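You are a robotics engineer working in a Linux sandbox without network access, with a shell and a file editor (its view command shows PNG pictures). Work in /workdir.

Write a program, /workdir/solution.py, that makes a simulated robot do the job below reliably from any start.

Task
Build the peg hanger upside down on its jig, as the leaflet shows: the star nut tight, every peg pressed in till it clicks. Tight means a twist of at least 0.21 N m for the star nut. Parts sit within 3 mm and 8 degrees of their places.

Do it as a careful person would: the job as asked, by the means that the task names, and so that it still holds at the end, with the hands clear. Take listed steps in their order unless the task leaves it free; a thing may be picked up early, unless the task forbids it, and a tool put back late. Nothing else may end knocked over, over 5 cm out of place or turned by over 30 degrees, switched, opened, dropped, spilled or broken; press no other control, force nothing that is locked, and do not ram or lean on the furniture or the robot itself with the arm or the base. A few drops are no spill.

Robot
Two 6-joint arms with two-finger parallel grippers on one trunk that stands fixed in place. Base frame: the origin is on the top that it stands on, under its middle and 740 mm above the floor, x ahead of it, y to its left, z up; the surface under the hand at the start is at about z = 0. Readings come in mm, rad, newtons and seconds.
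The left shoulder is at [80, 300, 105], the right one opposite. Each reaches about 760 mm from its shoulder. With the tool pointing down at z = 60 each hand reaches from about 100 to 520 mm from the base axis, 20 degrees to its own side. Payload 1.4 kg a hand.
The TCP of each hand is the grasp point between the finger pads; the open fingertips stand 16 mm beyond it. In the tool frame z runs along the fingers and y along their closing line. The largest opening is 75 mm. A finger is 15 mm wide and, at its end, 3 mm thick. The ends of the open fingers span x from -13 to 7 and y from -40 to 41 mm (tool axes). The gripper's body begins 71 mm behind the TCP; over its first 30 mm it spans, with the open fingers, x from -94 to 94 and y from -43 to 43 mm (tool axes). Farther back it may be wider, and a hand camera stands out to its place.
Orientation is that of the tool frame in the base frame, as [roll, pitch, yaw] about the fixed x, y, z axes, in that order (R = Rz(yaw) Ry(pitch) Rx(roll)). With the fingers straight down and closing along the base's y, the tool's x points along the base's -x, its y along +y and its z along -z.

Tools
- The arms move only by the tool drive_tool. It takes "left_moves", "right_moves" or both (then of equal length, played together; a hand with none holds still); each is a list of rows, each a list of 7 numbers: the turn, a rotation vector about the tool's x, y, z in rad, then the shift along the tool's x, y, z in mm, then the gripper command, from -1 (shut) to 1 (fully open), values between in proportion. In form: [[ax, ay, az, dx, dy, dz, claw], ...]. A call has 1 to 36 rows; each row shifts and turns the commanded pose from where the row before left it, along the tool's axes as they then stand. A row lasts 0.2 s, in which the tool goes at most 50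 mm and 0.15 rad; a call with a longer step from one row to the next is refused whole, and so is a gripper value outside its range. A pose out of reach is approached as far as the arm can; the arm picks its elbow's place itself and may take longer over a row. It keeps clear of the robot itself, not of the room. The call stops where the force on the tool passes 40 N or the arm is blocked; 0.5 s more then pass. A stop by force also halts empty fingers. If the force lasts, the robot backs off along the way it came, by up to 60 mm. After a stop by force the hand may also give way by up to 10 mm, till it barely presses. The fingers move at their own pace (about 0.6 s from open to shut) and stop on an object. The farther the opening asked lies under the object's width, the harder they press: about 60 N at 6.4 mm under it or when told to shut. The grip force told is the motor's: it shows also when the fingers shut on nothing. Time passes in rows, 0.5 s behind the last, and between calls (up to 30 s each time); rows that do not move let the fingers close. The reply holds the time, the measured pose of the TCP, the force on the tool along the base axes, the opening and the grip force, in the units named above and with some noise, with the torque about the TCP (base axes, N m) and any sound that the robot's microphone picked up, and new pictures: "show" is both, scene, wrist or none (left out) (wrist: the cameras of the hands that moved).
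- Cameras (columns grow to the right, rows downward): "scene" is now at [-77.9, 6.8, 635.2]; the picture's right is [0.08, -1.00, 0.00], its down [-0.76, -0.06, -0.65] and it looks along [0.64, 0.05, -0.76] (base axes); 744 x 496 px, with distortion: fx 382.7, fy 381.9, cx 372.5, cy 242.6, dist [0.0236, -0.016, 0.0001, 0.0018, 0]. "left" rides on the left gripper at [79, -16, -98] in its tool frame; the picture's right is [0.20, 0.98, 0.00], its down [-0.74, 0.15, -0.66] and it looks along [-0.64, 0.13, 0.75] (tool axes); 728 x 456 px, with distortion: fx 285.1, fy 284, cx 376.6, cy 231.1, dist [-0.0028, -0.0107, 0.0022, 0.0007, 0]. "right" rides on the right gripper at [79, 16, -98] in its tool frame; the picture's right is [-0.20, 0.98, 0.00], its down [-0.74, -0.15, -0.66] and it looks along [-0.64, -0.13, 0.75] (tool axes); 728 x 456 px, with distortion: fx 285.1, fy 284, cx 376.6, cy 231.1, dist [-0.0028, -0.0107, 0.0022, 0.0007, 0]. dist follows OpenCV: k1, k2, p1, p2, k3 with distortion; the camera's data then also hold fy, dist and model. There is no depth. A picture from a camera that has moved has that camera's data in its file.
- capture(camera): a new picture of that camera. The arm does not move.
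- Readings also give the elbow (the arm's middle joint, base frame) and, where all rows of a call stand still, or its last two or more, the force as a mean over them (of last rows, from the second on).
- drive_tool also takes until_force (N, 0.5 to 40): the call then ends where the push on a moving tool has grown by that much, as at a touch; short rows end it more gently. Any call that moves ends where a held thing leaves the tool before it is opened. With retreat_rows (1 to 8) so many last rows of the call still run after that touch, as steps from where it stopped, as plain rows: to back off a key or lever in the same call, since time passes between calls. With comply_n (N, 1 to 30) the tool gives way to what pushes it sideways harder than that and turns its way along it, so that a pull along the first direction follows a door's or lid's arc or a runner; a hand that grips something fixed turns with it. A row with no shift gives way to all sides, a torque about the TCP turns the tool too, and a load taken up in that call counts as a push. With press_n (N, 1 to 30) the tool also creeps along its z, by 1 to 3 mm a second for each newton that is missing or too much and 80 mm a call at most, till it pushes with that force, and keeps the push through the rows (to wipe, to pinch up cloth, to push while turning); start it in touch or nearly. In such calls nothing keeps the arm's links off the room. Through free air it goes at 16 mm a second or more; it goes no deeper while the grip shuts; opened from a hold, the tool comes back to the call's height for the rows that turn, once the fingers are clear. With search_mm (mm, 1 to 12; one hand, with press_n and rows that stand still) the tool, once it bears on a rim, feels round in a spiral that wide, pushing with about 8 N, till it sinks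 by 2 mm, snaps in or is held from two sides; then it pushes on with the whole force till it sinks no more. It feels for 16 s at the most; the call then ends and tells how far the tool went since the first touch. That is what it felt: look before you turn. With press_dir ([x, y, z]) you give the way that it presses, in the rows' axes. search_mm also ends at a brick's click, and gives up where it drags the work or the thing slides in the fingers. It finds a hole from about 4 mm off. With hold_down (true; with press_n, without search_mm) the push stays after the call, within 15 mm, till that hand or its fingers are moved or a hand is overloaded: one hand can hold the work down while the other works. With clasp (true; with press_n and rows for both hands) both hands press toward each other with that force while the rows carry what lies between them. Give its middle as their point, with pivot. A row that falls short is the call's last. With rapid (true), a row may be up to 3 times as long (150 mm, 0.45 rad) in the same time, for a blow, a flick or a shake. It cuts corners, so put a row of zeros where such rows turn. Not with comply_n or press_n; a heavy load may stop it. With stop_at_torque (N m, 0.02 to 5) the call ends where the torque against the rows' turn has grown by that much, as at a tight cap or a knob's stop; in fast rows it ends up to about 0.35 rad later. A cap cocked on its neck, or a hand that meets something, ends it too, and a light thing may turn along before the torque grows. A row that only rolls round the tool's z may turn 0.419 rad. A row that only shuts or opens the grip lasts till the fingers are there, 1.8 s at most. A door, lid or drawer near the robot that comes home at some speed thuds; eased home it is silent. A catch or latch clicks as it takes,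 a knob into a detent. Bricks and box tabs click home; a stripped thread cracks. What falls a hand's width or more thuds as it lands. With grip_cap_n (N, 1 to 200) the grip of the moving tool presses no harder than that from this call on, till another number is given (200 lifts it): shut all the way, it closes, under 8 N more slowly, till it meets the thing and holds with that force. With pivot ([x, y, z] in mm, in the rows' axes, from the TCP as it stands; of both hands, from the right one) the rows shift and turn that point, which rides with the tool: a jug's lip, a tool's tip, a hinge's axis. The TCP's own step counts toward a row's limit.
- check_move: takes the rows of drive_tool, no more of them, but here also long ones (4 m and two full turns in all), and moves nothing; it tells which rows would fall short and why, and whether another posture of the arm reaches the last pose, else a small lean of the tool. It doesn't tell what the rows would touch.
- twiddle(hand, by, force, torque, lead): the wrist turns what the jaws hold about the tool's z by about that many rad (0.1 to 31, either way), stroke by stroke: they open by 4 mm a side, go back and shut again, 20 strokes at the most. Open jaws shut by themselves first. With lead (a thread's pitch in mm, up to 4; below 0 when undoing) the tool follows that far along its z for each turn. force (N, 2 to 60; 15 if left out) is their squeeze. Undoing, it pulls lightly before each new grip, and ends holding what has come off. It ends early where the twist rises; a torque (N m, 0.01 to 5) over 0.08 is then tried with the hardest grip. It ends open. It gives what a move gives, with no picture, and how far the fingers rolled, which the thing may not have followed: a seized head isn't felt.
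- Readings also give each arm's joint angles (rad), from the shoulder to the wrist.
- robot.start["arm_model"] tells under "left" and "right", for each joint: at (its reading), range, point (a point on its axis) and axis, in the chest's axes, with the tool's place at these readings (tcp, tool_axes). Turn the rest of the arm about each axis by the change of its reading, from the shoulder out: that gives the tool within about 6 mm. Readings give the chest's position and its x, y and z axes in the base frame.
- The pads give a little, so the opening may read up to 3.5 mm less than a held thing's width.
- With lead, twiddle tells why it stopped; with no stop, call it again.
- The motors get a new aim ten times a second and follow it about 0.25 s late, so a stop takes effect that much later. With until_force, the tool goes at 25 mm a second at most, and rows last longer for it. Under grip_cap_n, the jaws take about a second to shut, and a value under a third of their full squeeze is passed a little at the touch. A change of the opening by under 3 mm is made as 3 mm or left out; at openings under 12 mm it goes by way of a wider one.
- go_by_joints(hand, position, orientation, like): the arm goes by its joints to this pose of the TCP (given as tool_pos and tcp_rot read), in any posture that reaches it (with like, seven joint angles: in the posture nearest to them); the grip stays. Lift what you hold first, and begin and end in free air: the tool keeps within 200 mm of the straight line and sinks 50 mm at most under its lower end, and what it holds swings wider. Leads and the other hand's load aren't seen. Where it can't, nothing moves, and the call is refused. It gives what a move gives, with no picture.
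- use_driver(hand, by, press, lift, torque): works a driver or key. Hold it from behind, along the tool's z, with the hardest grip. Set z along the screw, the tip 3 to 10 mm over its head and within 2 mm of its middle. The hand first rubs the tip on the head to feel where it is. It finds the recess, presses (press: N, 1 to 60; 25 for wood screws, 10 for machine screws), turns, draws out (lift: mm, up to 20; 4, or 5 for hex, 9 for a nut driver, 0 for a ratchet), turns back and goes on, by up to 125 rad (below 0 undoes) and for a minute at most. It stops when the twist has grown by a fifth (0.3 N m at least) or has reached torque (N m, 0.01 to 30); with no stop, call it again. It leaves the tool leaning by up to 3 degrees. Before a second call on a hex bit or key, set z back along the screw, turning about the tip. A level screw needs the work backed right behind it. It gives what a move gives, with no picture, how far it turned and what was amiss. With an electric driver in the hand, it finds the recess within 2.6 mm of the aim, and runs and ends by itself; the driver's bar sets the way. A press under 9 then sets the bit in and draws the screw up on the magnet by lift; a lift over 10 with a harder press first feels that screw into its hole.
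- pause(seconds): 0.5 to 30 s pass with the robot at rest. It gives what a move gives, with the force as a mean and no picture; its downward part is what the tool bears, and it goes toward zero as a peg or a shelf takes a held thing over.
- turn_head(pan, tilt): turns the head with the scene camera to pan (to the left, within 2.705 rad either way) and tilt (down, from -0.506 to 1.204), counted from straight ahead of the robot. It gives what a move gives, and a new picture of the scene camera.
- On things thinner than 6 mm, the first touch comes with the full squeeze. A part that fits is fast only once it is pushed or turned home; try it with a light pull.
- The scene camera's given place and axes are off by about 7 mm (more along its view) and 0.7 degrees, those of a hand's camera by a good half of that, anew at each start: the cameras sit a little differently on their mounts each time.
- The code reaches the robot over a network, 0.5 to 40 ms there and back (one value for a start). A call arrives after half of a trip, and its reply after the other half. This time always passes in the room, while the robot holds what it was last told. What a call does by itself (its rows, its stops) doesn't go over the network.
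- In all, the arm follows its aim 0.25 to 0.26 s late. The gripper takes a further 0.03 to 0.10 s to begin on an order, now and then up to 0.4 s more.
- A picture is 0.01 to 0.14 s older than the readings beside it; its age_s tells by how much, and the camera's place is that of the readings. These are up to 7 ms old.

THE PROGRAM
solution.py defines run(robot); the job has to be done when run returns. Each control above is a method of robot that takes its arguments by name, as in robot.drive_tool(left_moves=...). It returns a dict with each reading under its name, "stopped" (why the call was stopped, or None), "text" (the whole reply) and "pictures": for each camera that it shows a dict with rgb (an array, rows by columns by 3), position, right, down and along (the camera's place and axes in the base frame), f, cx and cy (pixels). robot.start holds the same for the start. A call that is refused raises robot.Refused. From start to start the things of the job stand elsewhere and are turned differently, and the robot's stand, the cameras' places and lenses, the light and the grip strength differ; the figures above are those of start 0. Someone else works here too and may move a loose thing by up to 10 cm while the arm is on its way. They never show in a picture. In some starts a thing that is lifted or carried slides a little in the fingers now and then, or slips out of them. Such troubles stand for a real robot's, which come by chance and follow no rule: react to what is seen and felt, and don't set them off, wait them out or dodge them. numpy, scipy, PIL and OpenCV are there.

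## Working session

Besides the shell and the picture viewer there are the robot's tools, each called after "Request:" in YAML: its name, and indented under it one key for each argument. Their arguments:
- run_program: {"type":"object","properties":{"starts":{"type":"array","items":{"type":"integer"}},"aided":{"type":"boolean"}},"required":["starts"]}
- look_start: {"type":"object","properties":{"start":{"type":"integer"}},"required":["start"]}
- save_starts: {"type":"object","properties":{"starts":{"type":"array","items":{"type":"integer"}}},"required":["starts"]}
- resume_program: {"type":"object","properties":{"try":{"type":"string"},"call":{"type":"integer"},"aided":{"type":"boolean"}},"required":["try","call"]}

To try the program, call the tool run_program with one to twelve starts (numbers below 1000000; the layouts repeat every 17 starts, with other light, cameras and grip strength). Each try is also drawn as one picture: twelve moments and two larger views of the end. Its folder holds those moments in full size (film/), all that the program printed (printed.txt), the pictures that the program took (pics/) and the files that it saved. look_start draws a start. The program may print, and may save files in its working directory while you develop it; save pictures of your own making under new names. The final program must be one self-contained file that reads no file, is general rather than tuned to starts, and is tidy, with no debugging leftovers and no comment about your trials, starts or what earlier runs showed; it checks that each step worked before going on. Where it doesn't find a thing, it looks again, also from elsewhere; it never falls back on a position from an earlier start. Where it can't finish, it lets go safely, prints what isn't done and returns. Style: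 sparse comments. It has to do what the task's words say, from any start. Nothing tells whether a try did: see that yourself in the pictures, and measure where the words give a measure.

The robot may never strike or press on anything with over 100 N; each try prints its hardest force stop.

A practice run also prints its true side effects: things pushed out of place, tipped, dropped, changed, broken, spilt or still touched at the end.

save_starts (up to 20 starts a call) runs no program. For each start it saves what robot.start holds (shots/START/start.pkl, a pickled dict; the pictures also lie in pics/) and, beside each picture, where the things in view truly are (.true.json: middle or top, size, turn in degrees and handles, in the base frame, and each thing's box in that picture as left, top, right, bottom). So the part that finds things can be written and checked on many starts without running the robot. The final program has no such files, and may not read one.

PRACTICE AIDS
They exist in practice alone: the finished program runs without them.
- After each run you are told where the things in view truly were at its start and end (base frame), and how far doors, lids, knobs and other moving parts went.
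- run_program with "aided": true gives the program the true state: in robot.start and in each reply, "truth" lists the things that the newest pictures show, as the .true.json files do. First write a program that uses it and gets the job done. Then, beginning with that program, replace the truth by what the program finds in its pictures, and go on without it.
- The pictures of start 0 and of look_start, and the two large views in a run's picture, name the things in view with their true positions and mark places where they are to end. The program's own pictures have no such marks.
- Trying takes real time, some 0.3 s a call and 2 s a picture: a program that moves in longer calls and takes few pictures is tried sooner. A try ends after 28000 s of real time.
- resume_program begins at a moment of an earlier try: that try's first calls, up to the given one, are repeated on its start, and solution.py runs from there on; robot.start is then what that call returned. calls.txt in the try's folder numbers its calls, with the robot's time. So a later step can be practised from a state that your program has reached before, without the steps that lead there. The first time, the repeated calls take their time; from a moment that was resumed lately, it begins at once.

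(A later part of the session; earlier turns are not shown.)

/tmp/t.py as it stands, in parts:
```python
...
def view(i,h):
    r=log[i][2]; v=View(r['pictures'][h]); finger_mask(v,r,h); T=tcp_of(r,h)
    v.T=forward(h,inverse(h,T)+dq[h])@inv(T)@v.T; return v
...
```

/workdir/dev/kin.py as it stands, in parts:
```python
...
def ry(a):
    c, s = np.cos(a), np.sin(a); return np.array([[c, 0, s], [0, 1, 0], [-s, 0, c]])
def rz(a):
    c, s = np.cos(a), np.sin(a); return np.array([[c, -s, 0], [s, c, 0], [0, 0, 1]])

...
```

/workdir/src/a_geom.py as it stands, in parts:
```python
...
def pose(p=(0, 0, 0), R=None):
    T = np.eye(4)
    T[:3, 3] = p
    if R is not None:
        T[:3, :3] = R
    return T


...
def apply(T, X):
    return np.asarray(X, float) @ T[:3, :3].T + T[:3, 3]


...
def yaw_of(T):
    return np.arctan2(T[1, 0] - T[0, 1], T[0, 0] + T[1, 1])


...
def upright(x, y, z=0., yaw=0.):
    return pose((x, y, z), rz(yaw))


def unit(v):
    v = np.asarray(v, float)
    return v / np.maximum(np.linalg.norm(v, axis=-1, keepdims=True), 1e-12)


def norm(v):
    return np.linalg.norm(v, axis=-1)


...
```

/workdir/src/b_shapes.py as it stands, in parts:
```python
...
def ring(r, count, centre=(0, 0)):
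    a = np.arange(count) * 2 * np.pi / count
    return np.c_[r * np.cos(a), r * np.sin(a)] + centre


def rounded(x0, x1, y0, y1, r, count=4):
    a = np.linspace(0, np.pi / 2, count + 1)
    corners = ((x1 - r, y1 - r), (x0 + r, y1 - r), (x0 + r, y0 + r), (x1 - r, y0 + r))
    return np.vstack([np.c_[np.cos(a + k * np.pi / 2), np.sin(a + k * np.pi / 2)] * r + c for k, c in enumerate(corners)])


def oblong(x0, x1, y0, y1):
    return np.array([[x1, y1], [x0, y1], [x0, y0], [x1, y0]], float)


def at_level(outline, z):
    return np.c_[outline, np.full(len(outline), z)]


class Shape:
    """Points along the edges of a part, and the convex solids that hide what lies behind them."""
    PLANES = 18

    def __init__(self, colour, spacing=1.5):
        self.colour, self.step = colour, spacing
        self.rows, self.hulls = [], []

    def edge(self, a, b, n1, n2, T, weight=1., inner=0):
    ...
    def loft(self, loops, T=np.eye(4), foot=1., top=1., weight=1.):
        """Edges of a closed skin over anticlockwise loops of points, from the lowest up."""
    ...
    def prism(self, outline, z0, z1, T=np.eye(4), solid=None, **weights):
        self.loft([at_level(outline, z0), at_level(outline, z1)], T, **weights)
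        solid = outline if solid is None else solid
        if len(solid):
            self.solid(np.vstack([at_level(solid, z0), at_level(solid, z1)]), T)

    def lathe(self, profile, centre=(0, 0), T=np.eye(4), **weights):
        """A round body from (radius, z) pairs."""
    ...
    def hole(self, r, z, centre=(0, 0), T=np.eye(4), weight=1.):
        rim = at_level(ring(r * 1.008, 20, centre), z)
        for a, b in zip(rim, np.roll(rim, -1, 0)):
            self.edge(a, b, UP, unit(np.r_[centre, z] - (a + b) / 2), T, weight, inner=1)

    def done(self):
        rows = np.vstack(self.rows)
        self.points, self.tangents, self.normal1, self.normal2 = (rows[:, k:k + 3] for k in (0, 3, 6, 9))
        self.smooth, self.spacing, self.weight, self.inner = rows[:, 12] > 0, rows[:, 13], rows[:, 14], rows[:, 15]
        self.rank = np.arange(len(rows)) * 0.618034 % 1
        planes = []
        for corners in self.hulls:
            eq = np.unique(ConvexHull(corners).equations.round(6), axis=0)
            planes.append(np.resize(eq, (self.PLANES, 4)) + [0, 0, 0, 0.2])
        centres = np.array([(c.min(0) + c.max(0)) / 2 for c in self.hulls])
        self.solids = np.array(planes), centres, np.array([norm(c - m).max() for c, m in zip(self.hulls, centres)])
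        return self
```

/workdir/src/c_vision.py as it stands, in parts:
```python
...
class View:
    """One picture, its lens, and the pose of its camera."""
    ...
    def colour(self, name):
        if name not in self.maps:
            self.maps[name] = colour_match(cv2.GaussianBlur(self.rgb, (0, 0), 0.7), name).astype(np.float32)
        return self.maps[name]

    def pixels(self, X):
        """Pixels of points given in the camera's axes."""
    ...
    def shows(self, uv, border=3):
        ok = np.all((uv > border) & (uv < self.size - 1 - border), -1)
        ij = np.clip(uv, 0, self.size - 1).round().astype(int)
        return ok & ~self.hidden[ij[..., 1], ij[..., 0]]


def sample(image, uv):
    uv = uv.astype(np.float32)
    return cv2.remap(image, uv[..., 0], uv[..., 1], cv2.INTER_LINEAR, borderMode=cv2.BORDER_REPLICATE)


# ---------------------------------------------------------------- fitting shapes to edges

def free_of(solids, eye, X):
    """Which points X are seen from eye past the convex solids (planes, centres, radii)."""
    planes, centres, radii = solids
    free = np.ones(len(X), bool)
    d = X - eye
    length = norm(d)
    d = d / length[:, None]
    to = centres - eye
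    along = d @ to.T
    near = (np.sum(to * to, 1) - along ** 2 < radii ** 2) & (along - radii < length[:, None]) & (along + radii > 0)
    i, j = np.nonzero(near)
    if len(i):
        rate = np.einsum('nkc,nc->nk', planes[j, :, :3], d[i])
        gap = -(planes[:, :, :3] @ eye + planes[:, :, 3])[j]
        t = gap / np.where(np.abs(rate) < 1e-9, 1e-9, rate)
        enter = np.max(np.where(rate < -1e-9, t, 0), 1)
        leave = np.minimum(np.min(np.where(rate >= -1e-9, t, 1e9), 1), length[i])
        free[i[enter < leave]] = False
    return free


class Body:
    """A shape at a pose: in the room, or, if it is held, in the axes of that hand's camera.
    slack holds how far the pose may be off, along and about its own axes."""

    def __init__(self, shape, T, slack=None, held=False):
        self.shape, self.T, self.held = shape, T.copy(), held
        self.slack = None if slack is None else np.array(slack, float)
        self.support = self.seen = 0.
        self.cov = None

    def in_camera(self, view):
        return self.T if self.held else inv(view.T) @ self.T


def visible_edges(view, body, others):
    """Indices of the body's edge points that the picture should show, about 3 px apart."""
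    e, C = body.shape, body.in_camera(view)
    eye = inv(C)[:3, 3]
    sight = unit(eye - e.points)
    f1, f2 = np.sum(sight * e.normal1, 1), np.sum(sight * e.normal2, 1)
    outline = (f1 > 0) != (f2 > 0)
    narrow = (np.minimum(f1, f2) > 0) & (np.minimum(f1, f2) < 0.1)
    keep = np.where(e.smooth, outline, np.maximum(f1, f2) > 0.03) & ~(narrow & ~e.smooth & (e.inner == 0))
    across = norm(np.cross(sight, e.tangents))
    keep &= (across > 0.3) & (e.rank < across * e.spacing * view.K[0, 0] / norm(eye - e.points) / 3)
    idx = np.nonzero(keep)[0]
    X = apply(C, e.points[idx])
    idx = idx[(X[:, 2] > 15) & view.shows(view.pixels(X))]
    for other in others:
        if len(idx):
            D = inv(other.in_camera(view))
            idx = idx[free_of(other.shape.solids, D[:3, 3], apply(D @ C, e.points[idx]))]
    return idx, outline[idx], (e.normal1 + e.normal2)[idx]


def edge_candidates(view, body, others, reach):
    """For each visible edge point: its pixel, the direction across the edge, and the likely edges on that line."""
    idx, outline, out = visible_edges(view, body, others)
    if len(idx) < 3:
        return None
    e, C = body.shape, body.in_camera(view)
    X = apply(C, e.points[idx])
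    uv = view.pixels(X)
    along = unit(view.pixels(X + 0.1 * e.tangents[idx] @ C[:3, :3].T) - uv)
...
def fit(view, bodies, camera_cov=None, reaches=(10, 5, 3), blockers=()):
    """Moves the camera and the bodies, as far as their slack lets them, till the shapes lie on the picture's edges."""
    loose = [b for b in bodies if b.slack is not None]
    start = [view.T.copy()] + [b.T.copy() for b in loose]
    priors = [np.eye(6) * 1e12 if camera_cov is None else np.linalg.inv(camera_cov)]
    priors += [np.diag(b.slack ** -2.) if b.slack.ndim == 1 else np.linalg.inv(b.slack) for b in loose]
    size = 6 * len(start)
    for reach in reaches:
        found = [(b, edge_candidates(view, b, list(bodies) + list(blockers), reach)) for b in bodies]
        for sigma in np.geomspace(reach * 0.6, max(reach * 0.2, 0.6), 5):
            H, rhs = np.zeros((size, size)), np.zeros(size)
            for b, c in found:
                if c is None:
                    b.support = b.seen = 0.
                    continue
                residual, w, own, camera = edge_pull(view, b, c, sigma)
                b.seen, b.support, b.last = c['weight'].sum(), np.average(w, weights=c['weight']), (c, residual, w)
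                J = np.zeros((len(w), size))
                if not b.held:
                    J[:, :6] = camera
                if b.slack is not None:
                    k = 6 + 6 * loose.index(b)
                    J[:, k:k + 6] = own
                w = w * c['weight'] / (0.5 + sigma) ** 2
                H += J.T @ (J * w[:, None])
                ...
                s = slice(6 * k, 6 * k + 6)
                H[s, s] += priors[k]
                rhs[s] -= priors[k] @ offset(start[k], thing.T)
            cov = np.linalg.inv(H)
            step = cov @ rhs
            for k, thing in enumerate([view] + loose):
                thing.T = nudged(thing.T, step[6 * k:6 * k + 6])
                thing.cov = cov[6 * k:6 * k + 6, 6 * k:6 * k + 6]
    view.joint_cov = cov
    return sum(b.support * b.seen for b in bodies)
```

View /tmp/m1.png

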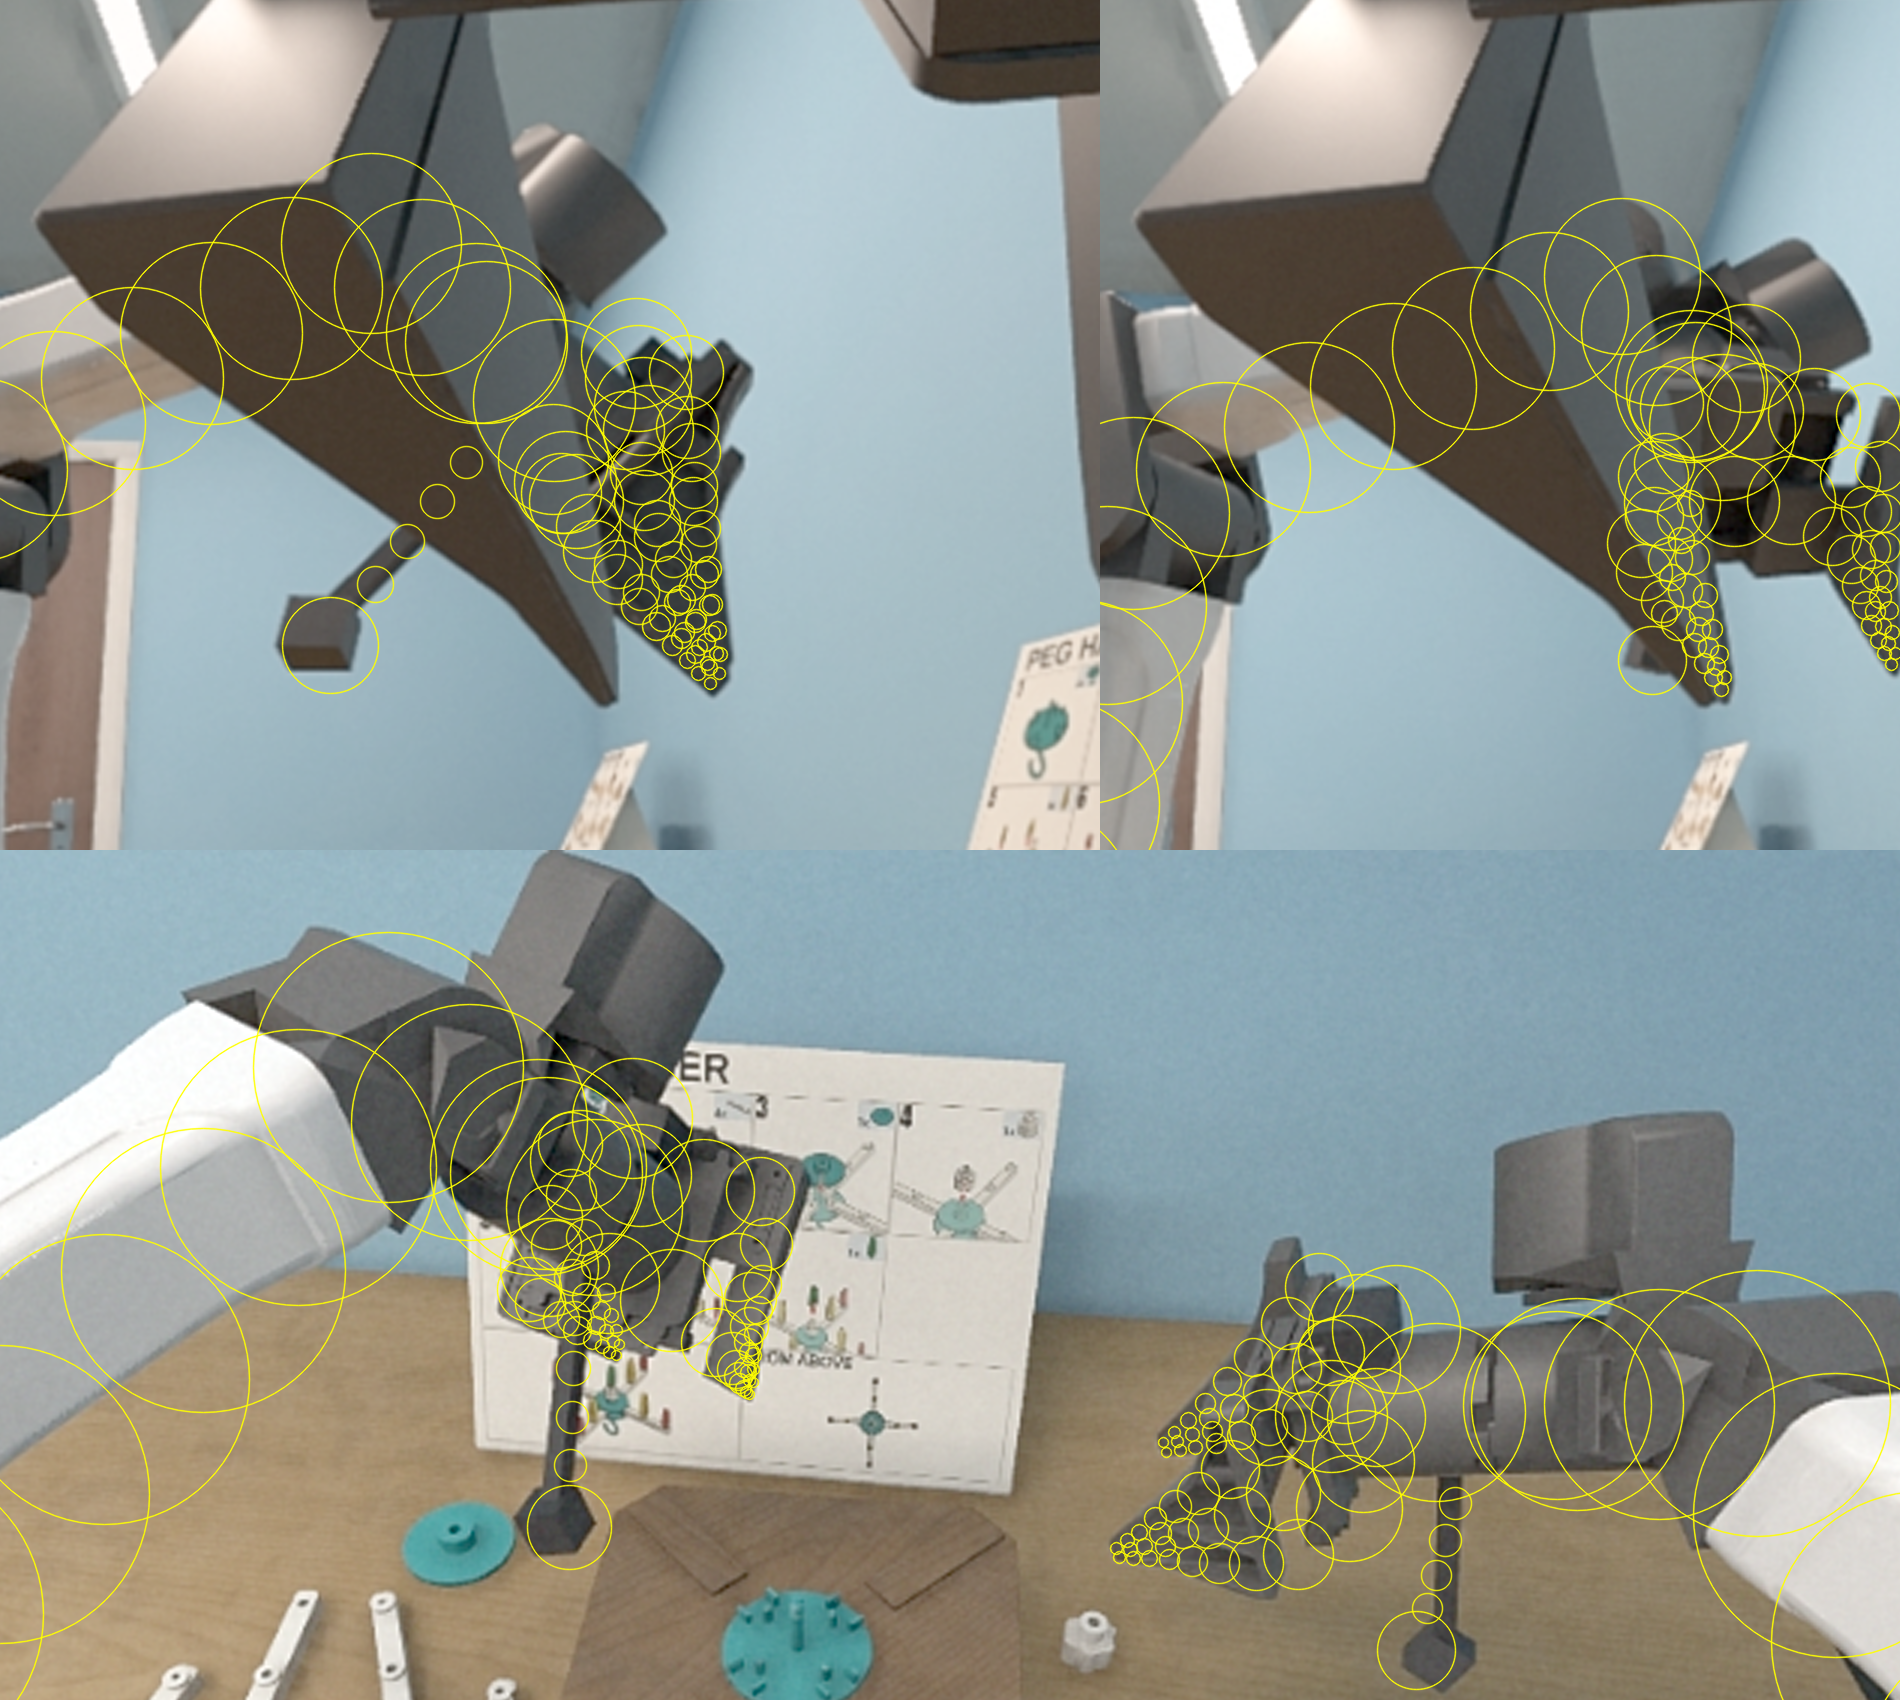

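```bash
cd /workdir && python - <<'EOF'
s=open('src/b_shapes.py').read()
i=s.index('class Shape:'); head=s[:i]; 
body=s[i:]
body=body.replace("self.rows, self.hulls = [], []","self.rows, self.hulls, self.blocks = [], [], []")
body=body.replace('''    def done(self):
''','''    def block(self, x0, x1, half, z0, z1, corner=0., T=np.eye(4)):
        """A box with rounded upright edges that the arms have to keep clear of."""
        self.blocks.append((T @ pose(((x0 + x1) / 2, 0, (z0 + z1) / 2)), ((x1 - x0) / 2, half, (z1 - z0) / 2, corner)))

    def post(self, r, z0, z1, x=0., T=np.eye(4)):
        self.block(x - r, x + r, r, z0, z1, r, T)

    def done(self, balls=()):
        self.balls = np.array(balls, float).reshape(-1, 4)
        self.corners = np.vstack(self.hulls)
        self.middle = (self.corners.min(0) + self.corners.max(0)) / 2
''')
body+='''

JIG_Z, PLATE_Z, STUD_Z, PIN_AT, PIN_HEIGHT = 88.2, 93., 139.3, 27., 12.1
BAR_TOP, SOCKET_TOP, SOCKET_AT = 13.4, 17.6, {'yellow': 63.1, 'red': 123.2}
DISC_TOP, NUT_TOP, STEM = 17.8, 33., 10.
PEG_HEIGHT = {'yellow': 65.2, 'red': 48.8, 'green': 57.1}
STAND_TOP, STAND_PITCH = 15., 52.
QUARTERS = [upright(0, 0, 0, k * np.pi / 2) for k in range(4)]


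def hub_shape():
    s = Shape('teal')
    s.lathe([(43.75, PLATE_Z - 4.6), (43.75, PLATE_Z)], foot=.3)
    s.lathe([(3.7, PLATE_Z), (3.7, STUD_Z - 1.2), (2.7, STUD_Z)], foot=.3)
    s.post(44, JIG_Z, PLATE_Z)
    s.post(4, PLATE_Z, STUD_Z)
    for T in QUARTERS:
        top = PLATE_Z + PIN_HEIGHT
        s.lathe([(2.8, PLATE_Z), (2.8, top - 1), (2, top)], (PIN_AT, 0), T, foot=.5)
        for y0, y1 in ((9.35, 12), (-12, -9.35)):
            s.prism(oblong(31.85, 41.05, y0, y1), PLATE_Z, PLATE_Z + 8.3, T, foot=.5)
        s.post(3, PLATE_Z, top, PIN_AT, T)
        s.block(32, 41, 12, PLATE_Z, PLATE_Z + 8.3, T=T)
    return s.done()


def jig_shape():
    s, askew = Shape('wood', 3), upright(0, 0, 0, np.pi / 4)
    outline = np.vstack([apply(askew @ T, [[130.4, -102.3, 0], [130.4, 102.3, 0]])[:, :2] for T in QUARTERS])
    s.prism(outline, JIG_Z - 14, JIG_Z, foot=.3, weight=.5)
    s.block(-131, 131, 131, 0, JIG_Z, 40, askew)
    for T in QUARTERS:
        s.prism(oblong(65.25, 159.9, -13.65, 13.65), JIG_Z, PLATE_Z - .15, T, foot=.3, weight=.5)
        s.block(65, 160, 14, JIG_Z, PLATE_Z, T=T)
    return s.done()


def bar_shape():
    s = Shape('white')
    s.prism(rounded(-11.15, 135, -8, 8, 4.4, 3), 0, BAR_TOP, foot=.5)
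    s.hole(3.5, BAR_TOP, weight=2)
    for x in SOCKET_AT.values():
        s.lathe([(7.85, BAR_TOP), (7.85, SOCKET_TOP)], (x, 0), foot=.3)
        s.hole(2.95, SOCKET_TOP, (x, 0), weight=2)
    s.block(-11, 135, 8, 0, SOCKET_TOP, 4)
    return s.done([(x, 0, 8, 10) for x in np.linspace(-3, 127, 12)])


def disc_shape():
    s = Shape('teal')
    s.lathe([(40, 0), (40, 4.6)], foot=.5)
    s.lathe([(13, 4.6), (13, DISC_TOP)], foot=.5)
    s.hole(4.45, DISC_TOP, weight=2)
    s.post(40, 0, 5)
    s.post(13, 5, DISC_TOP)
    return s.done([(x, y, 3, 6) for x, y in np.vstack([ring(35, 18), ring(22, 10)])] + [(0, 0, 9, 12)])


def nut_shape():
    s = Shape('white', 1.2)
    star = 17 + np.cos(np.arange(72) * np.pi / 6)[:, None]
    s.loft([at_level(ring(1, 72) * (star - cut), z) for cut, z in ((0, 0), (0, 19.3), (1, 20.3))], foot=.5)
    s.solid(np.vstack([at_level(ring(17.4, 6), z) for z in (0, 20)]))
    s.lathe([(9.05, 20.3), (9.05, NUT_TOP)], foot=.3)
    s.hole(4.2, NUT_TOP, weight=2)
    s.post(18, 0, 20.3)
    s.post(9, 20.3, NUT_TOP)
    return s.done([(x, y, 9, 11) for x, y in ring(9, 6)] + [(0, 0, 25, 10)])


def peg_shape(colour):
    """The origin is under the flange; x stands square on the two flat faces."""
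    s, height = Shape(colour, 1.2), PEG_HEIGHT[colour]
    side = [(y, 4.1 + k * (height - 4.1)) for y, k in ((8.85, 0), (7.55, .48), (6.3, .69), (2.4, 1))]
    other = [(-y, z) for y, z in side[::-1]]
    crotch = 4.1 + .49 * (height - 4.1)
    outline = side + [(0, height - 2.7)] + other + [(-5.4, 4.1), (-1.7, crotch), (1.7, crotch), (5.4, 4.1)]
    solid = side[:3] + [(2.4, height - 2.7), (-2.4, height - 2.7)] + other[1:]
    s.prism(np.array(outline), -6.55, 6.55, pose(R=np.roll(np.eye(3), 1, 0)), np.array(solid))
    s.lathe([(7.3, 0), (7.3, 5)], foot=.5)
    s.lathe([(2.2, -STEM), (3, .8 - STEM), (3, 0)], top=0)
    s.block(-7, 7, 9, 0, .7 * height)
    s.block(-7, 7, 5, .7 * height, height)
    return s.done([(0, 0, z, 9) for z in np.linspace(7, height - 7, 5)] + [(0, 0, 3 - STEM, 3)])


def stand_shape():
    s = Shape('wood', 3)
    s.prism(rounded(-78, 78, -78, 78, 4.8, 3), 0, STAND_TOP, foot=.3, weight=.5)
    s.block(-78, 78, 78, 0, STAND_TOP)
    return s.done()


SHEET = pose(R=ry(27 * DEG))


def leaflet_shape():
    """The origin is the middle of the sheet's foot; it leans back along x."""
    s = Shape('white', 4)
    s.prism(oblong(0, 3, -210, 210), 0, 297, SHEET, weight=.5)
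    s.block(-5, 40, 215, 0, 302, T=SHEET)
    s.block(60, 200, 215, 0, 100)
    return s.done()


def finger_shape(side):
    s = Shape('dark', 2)
    levels = ((-38, -54.1, 4.85, 2.4, 18.3), (-12.9, -31.2, 5, 1.1, 7.7), (13.5, -7, 5.1, -.3, 2.9))
    loops = [at_level(oblong(x0, x1, *sorted((side * y0, side * y1))), z) for z, x0, x1, y0, y1 in levels]
    s.loft(loops, foot=0)
    root = [(x, side * y, z) for x in (-90, 6) for y in (3, 27) for z in (-60, -80)]
    for corners in (np.vstack(loops[1:]), np.vstack(loops[:2]), np.vstack([loops[0], root])):
        s.solid(corners)
    return s.done()


SHAPES = dict(hub=hub_shape(), jig=jig_shape(), bar=bar_shape(), disc=disc_shape(), nut=nut_shape(),
              stand=stand_shape(), leaflet=leaflet_shape(), **{c: peg_shape(c) for c in PEG_HEIGHT})
FINGERS = {side: finger_shape(side) for side in (1, -1)}
'''
open('src/b_shapes.py','w').write(head+body)

s=open('src/c_vision.py').read()
a=s.index('def free_of'); b=s.index('class Body')
s=s[:a]+'''def solids_seen(view, bodies):
    """The bodies' convex solids in the camera's axes: planes, centres and radii."""
    parts = []
    for body in bodies:
        C, (planes, centres, radii) = body.in_camera(view), body.shape.solids
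        parts.append((planes @ inv(C), apply(C, centres), radii))
    return [np.concatenate(column) for column in zip(*parts)]


def unhidden(solids, X):
    planes, centres, radii = solids
    free, length = np.ones(len(X), bool), norm(X)
    d = X / length[:, None]
    along = d @ centres.T
    near = (np.sum(centres ** 2, 1) - along ** 2 < radii ** 2) & (along - radii < length[:, None]) & (along + radii > 0)
    i, j = np.nonzero(near)
    if len(i):
        rate = np.einsum('nkc,nc->nk', planes[j, :, :3], d[i])
        t = -planes[j, :, 3] / np.where(np.abs(rate) < 1e-9, 1e-9, rate)
        enter = np.max(np.where(rate < -1e-9, t, 0), 1)
        leave = np.minimum(np.min(np.where(rate >= -1e-9, t, 1e9), 1), length[i])
        free[i[enter < leave]] = False
    return free


'''+s[b:]
s=s.replace("def visible_edges(view, body, others):","def visible_edges(view, body, solids):")
s=s.replace('''    idx = idx[(X[:, 2] > 15) & view.shows(view.pixels(X))]
    for other in others:
        if len(idx):
            D = inv(other.in_camera(view))
            idx = idx[free_of(other.shape.solids, D[:3, 3], apply(D @ C, e.points[idx]))]
''','''    shown = (X[:, 2] > 15) & view.shows(view.pixels(X))
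    idx = idx[shown][unhidden(solids, X[shown])]
''')
s=s.replace("def edge_candidates(view, body, others, reach):","def edge_candidates(view, body, solids, reach):").replace("visible_edges(view, body, others)\n","visible_edges(view, body, solids)\n")
s=s.replace('''        found = [(b, edge_candidates(view, b, list(bodies) + list(blockers), reach)) for b in bodies]
''','''        solids = solids_seen(view, [*bodies, *blockers])
        found = [(b, edge_candidates(view, b, solids, reach)) for b in bodies]
''')
s=s.replace("b.seen, b.support, b.last = c['weight'].sum(), np.average(w, weights=c['weight']), (c, residual, w)","b.seen, b.support = c['weight'].sum(), np.average(w, weights=c['weight'])")
s=s.replace("    view.joint_cov = cov\n","")
s=s.replace('''        return ok & ~self.hidden[ij[..., 1], ij[..., 0]]
''','''        return ok & ~self.hidden[ij[..., 1], ij[..., 0]]

    def outline(self, hulls, grow=0):
        """The pixels that convex solids cover; their corners are given in the camera's axes."""
        mask = np.zeros(self.hidden.shape, np.uint8)
        for X in hulls:
            if X[:, 2].min() > 5:
                cv2.fillConvexPoly(mask, cv2.convexHull(np.round(self.pixels(X) * 8).astype(np.int32)), 1, shift=3)
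        return cv2.dilate(mask, cv2.getStructuringElement(cv2.MORPH_ELLIPSE, (2 * grow + 1,) * 2)) > 0

    def covered_by(self, bodies, grow=0):
        return self.outline([apply(b.in_camera(self), X) for b in bodies for X in b.shape.hulls], grow)

    def hide_balls(self, balls):
        mask = self.hidden.astype(np.uint8)
        for X, r in zip(apply(inv(self.T), balls[:, :3]), balls[:, 3]):
            if X[2] > r + 10 and norm(X[:2]) < 1.7 * X[2]:
                size = r * self.K[0, 0] * norm(X) / X[2] ** 2
                cv2.circle(mask, tuple(int(c) for c in self.pixels(X)), int(size) + 2, 1, -1)
        self.hidden = mask > 0
''')
s+='''

# ---------------------------------------------------------------- searching a picture

def pattern_scores(view, image, inside, outside, places, yaws):
    """How much more of the image's colour lies at the inside points than at the outside ones, by place and yaw."""
    image = np.where(view.hidden, 0.3, image).astype(np.float32)
    points, to_camera = np.vstack([inside, outside]), inv(view.T)
    origins = apply(to_camera, places).astype(np.float32)[:, None]
    scores = np.zeros((len(places), len(yaws)))
    for k, yaw in enumerate(yaws):
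        uv = view.pixels(origins + (points @ (to_camera[:3, :3] @ rz(yaw)).T).astype(np.float32)).astype(np.float32)
        value = cv2.remap(image, uv[..., 0], uv[..., 1], cv2.INTER_LINEAR, borderValue=0.3)
        scores[:, k] = value[:, :len(inside)].mean(1) - value[:, len(inside):].sum(1) / max(len(outside), 1)
    return scores


def coloured_places(view, image, z, pitch, near, within):
    """Grid points at height z whose pixels have the colour."""
    steps = np.arange(-within, within + 1., pitch)
    X = at_level(np.stack(np.meshgrid(steps, steps), -1).reshape(-1, 2) + near[:2], z)
    C = apply(inv(view.T), X)
    uv = view.pixels(C)
    keep = (C[:, 2] > 30) & (norm(C[:, :2]) < 1.7 * C[:, 2]) & view.shows(uv)
    X, ij = X[keep], uv[keep].round().astype(int)
    X = X[image[ij[:, 1], ij[:, 0]] > 0.4]
    return X[::1 + len(X) // 12000]


def best_places(scores, places, yaws, apart, count, least):
    top, found = scores.max(1), []
    while len(found) < count and len(top) and top.max() > least:
        i = top.argmax()
        found.append((upright(*places[i], yaws[scores[i].argmax()]), top[i]))
        top[norm(places - places[i]) < apart] = -1
    return found


def search(view, shape, rest, near, within, count, yaws, known=None):
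    """Likely poses of a shape that lies as in the pose rest, but anywhere and at any of the yaws."""
    corners = apply(rest, shape.corners)
    low, high = corners.min(0), corners.max(0)
    middle = (low + high) / 2
    hull = corners[ConvexHull(corners[:, :2]).vertices, :2] - middle[:2]
    ends = np.roll(hull, -1, 0)
    run = np.r_[0, np.cumsum(norm(ends - hull))]
    at = np.linspace(0, run[-1], 24, endpoint=False)
    rim = np.stack([np.interp(at, run, np.r_[hull[:, k], hull[0, k]]) for k in (0, 1)], 1)
    away = unit(np.roll(rim, -1, 0) - np.roll(rim, 1, 0))[:, ::-1] * [1, -1]
    narrow = (high - low)[:2].min()
    level = low[2] + min(high[2] - low[2], 22) * .55
    inside = at_level(np.vstack([rim - away * min(.3 * narrow, 6), rim[::3] / 2]), 0)
    outside = at_level(rim + away * (4 + (high[2] - low[2]) * .5 if high[2] - low[2] < 35 else 14), 0)
    image = view.colour(shape.colour) * (1 if known is None else ~known)
    places = coloured_places(view, image, level, 3., near, within)
    if not len(places):
        return []
    scores = pattern_scores(view, image, inside, outside, places, yaws)
    origin = pose(-np.r_[middle[:2], level]) @ rest
    return [T @ origin for T, _ in best_places(scores, places, yaws, max(narrow * .7, 12), count, .3)]
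'''
open('src/c_vision.py','w').write(s)
EOF
cat > dev/vu.py <<'EOF'
import pickle,time,json,sys,glob,os
for f in sorted(glob.glob('/workdir/src/*.py')): exec(compile(open(f).read(),f,'exec'))
np.set_printoptions(suppress=True, linewidth=170, precision=2)
def load(run): return pickle.load(open(f'/workdir/runs/{run}/log.pkl','rb'))
def shot(s): return pickle.load(open(f'/workdir/shots/{s}/start.pkl','rb'))
def truth(s):
    T={}
    for f in glob.glob(f'/workdir/shots/{s}/pics/*.true.json'):
        for t in json.load(open(f))['things']: T[(t['name'],tuple(t['centre']))]=t
    return list(T.values())
def draw(view,bodies,sc=3,box=None,rot=True,blockers=(),gamma=.75):
    im=cv2.resize((255*(view.rgb/255)**gamma).astype(np.uint8)[...,::-1],None,fx=sc,fy=sc,interpolation=cv2.INTER_CUBIC)
    pts=[]
    if len(bodies): solids=solids_seen(view,[*bodies,*blockers])
    for b in bodies:
        idx=visible_edges(view,b,solids)[0]
        uv=view.pixels(apply(b.in_camera(view),b.shape.points[idx])); pts.append(uv)
        for u,v in (uv+.5)*sc-.5: cv2.circle(im,(int(u*16),int(v*16)),14,(255,0,255),-1,cv2.LINE_AA,4)
    if box is not None:
        p=np.vstack([pts[i] for i in box])
        if len(p):
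            lo=np.maximum(p.min(0)-15,0)*sc; hi=(p.max(0)+15)*sc
            im=im[int(lo[1]):int(hi[1]),int(lo[0]):int(hi[0])]
    return im[::-1,::-1].copy() if rot else im
def mont(ims,out,cols,W=None):
    if W: ims=[cv2.resize(i,None,fx=min(W/i.shape[1],W*.75/i.shape[0]),fy=min(W/i.shape[1],W*.75/i.shape[0]),interpolation=cv2.INTER_AREA) for i in ims]
    H=max(i.shape[0] for i in ims); W=max(i.shape[1] for i in ims)
    ims=[cv2.copyMakeBorder(i,0,H-i.shape[0],0,W-i.shape[1],0) for i in ims]
    while len(ims)%cols: ims.append(np.zeros_like(ims[0]))
    cv2.imwrite(out,np.vstack([np.hstack(ims[i:i+cols]) for i in range(0,len(ims),cols)]))
EOF
cat > /tmp/s1.py <<'EOF'
exec(open('/workdir/dev/vu.py').read())
def tcp_of(r,h): return pose(r[h+'_tool_pos'],Rotation.from_euler('xyz',r[h+'_tcp_rot']).as_matrix())
ims=[]
for s in range(17):
    t0=time.time()
    st=shot(s); v=View(st['pictures']['scene'])
    best=None
    for T in search(v,SHAPES['disc'],pose((0,0,PLATE_Z-8)),np.array([330,0]),420,4,[0.]):
        for yaw in np.arange(0,90,10)*DEG:
            B=[Body(SHAPES[k],upright(*T[:2,3],0,yaw)) for k in ('hub','jig')]
            v=View(st['pictures']['scene']) if 0 else v; T0=v.T.copy()
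            # planar freedom through the camera
            c=apply(inv(T0),[*T[:2,3],PLATE_Z]); up=T0[2,:3]
            J=np.array([np.r_[T0[0,:3],0,0,0]*6,np.r_[T0[1,:3],0,0,0]*6,np.r_[np.cross(c,up),up]*.12]).T
            sc=fit(v,B,J@J.T+np.diag([5]*3+[.01]*3)**2,(8,4,3))
            if best is None or sc>best[0]: best=sc,T0@inv(v.T)@B[0].T,[b.support for b in B],v.T.copy(),B
            v.T=T0
    hub=upright(*apply(best[1],[0,0,PLATE_Z])[:2],0,yaw_of(best[1]))
    v.T=hub@inv(best[4][0].T)@best[3]
    # leaflet
    ys,zs=np.meshgrid(np.linspace(-195,195,7),np.linspace(15,282,5))
    inside=apply(SHEET,np.c_[0*ys.ravel(),ys.ravel(),zs.ravel()])
    rim=[(0,y,z) for y in np.linspace(-200,200,7) for z in (-20,317)]+[(0,y,z) for y in (-230,230) for z in np.linspace(10,290,6)]
    places=at_level(np.stack(np.meshgrid(*[np.arange(-400,401.,16)]*2),-1).reshape(-1,2)+hub[:2,3],0)
    places=places[(norm(places-hub[:3,3])>140)&(places[:,0]>hub[0,3]-50)]
    yaws=np.arange(-75,76,5)*DEG
    sc=pattern_scores(v,v.colour('white'),inside,apply(SHEET,rim),places,yaws)
    L,ls=best_places(sc,places,yaws,50,1,0)[0]
    lb=Body(SHAPES['leaflet'],L,[10,10,.5,.003,.01,.05]); fit(v,[lb],None,(10,5,3),[Body(SHAPES['jig'],hub)])
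    d=inv(upright(*hub[:2,3],0,yaw_of(lb.T)))@lb.T
    print(s,hub[:2,3],round(yaw_of(hub)/DEG,1),np.round(best[2],2),'leaflet',round(ls,2),round(lb.support,2),d[:3,3],round(yaw_of(lb.T)/DEG,1),round(time.time()-t0,1))
    ims.append(draw(v,[Body(SHAPES['hub'],hub),Body(SHAPES['jig'],hub),lb],1,rot=False))
mont(ims[:6]+ims[14:],'/tmp/m1.png',3,620)
EOF
python /tmp/s1.py
```

```text
0 [322.58  53.09] 44.4 [0.75 0.73] leaflet 0.71 0.58 [234.49  77.12  -0.04] -2.2 0.5
1 [319.95  52.58] 45.6 [0.72 0.69] leaflet 0.5 0.68 [ 236.32 -109.19   -0.15] -1.4 0.5
2 [326.55 139.56] 44.7 [0.71 0.73] leaflet 0.7 0.77 [226.65 -86.15  -0.03] 4.1 0.5
3 [ 316.62 -240.87] 45.6 [0.72 0.7 ] leaflet 0.64 0.85 [227.37 102.55  -0.14] -1.7 0.4
4 [318.62  62.79] 45.4 [0.69 0.66] leaflet 0.7 0.66 [240.48 -82.16   0.22] -1.5 0.4
5 [319.12 -59.29] 44.2 [0.67 0.67] leaflet 0.62 0.68 [231.99  44.64   0.09] -7.7 0.5
6 [321.23  50.97] 44.9 [0.71 0.71] leaflet 0.54 0.63 [243.    33.97  -0.18] 4.0 0.4
7 [316.85 -50.06] 45.1 [0.72 0.7 ] leaflet 0.82 0.85 [245.34  51.92  -0.28] -0.6 0.4
8 [311.66  44.14] 44.5 [0.69 0.71] leaflet 0.81 0.8 [ 212.98 -133.12   -0.01] 8.7 0.4
9 [323.52 149.82] 44.5 [0.71 0.71] leaflet 0.67 0.7 [228.4   26.16   0.03] -9.0 0.4
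10 [330.5   50.43] 44.9 [0.69 0.72] leaflet 0.68 0.67 [247.11 -11.25  -0.2 ] -0.6 0.4
11 [320.72  47.98] 44.6 [0.68 0.7 ] leaflet 0.64 0.65 [250.07 -78.89  -0.2 ] 1.4 0.5
12 [310.94 -46.48] 45.0 [0.71 0.71] leaflet 0.48 0.7 [253.65 122.35  -0.12] -0.3 0.4
13 [324.88  48.75] 45.4 [0.72 0.73] leaflet 0.66 0.79 [240.57  55.56  -0.17] 1.7 0.5
14 [329.78  50.35] 44.4 [0.72 0.72] leaflet 0.68 0.73 [256.02 110.93  -0.03] -2.1 0.4
15 [322.15  92.58] 0.5 [0.71 0.74] leaflet 0.54 0.67 [226.63 -12.93  -0.13] -50.5 0.4
16 [402.15 164.74] 0.1 [0.7  0.74] leaflet 0.7 0.68 [242.58 -98.25  -0.23] -42.5 0.4
```

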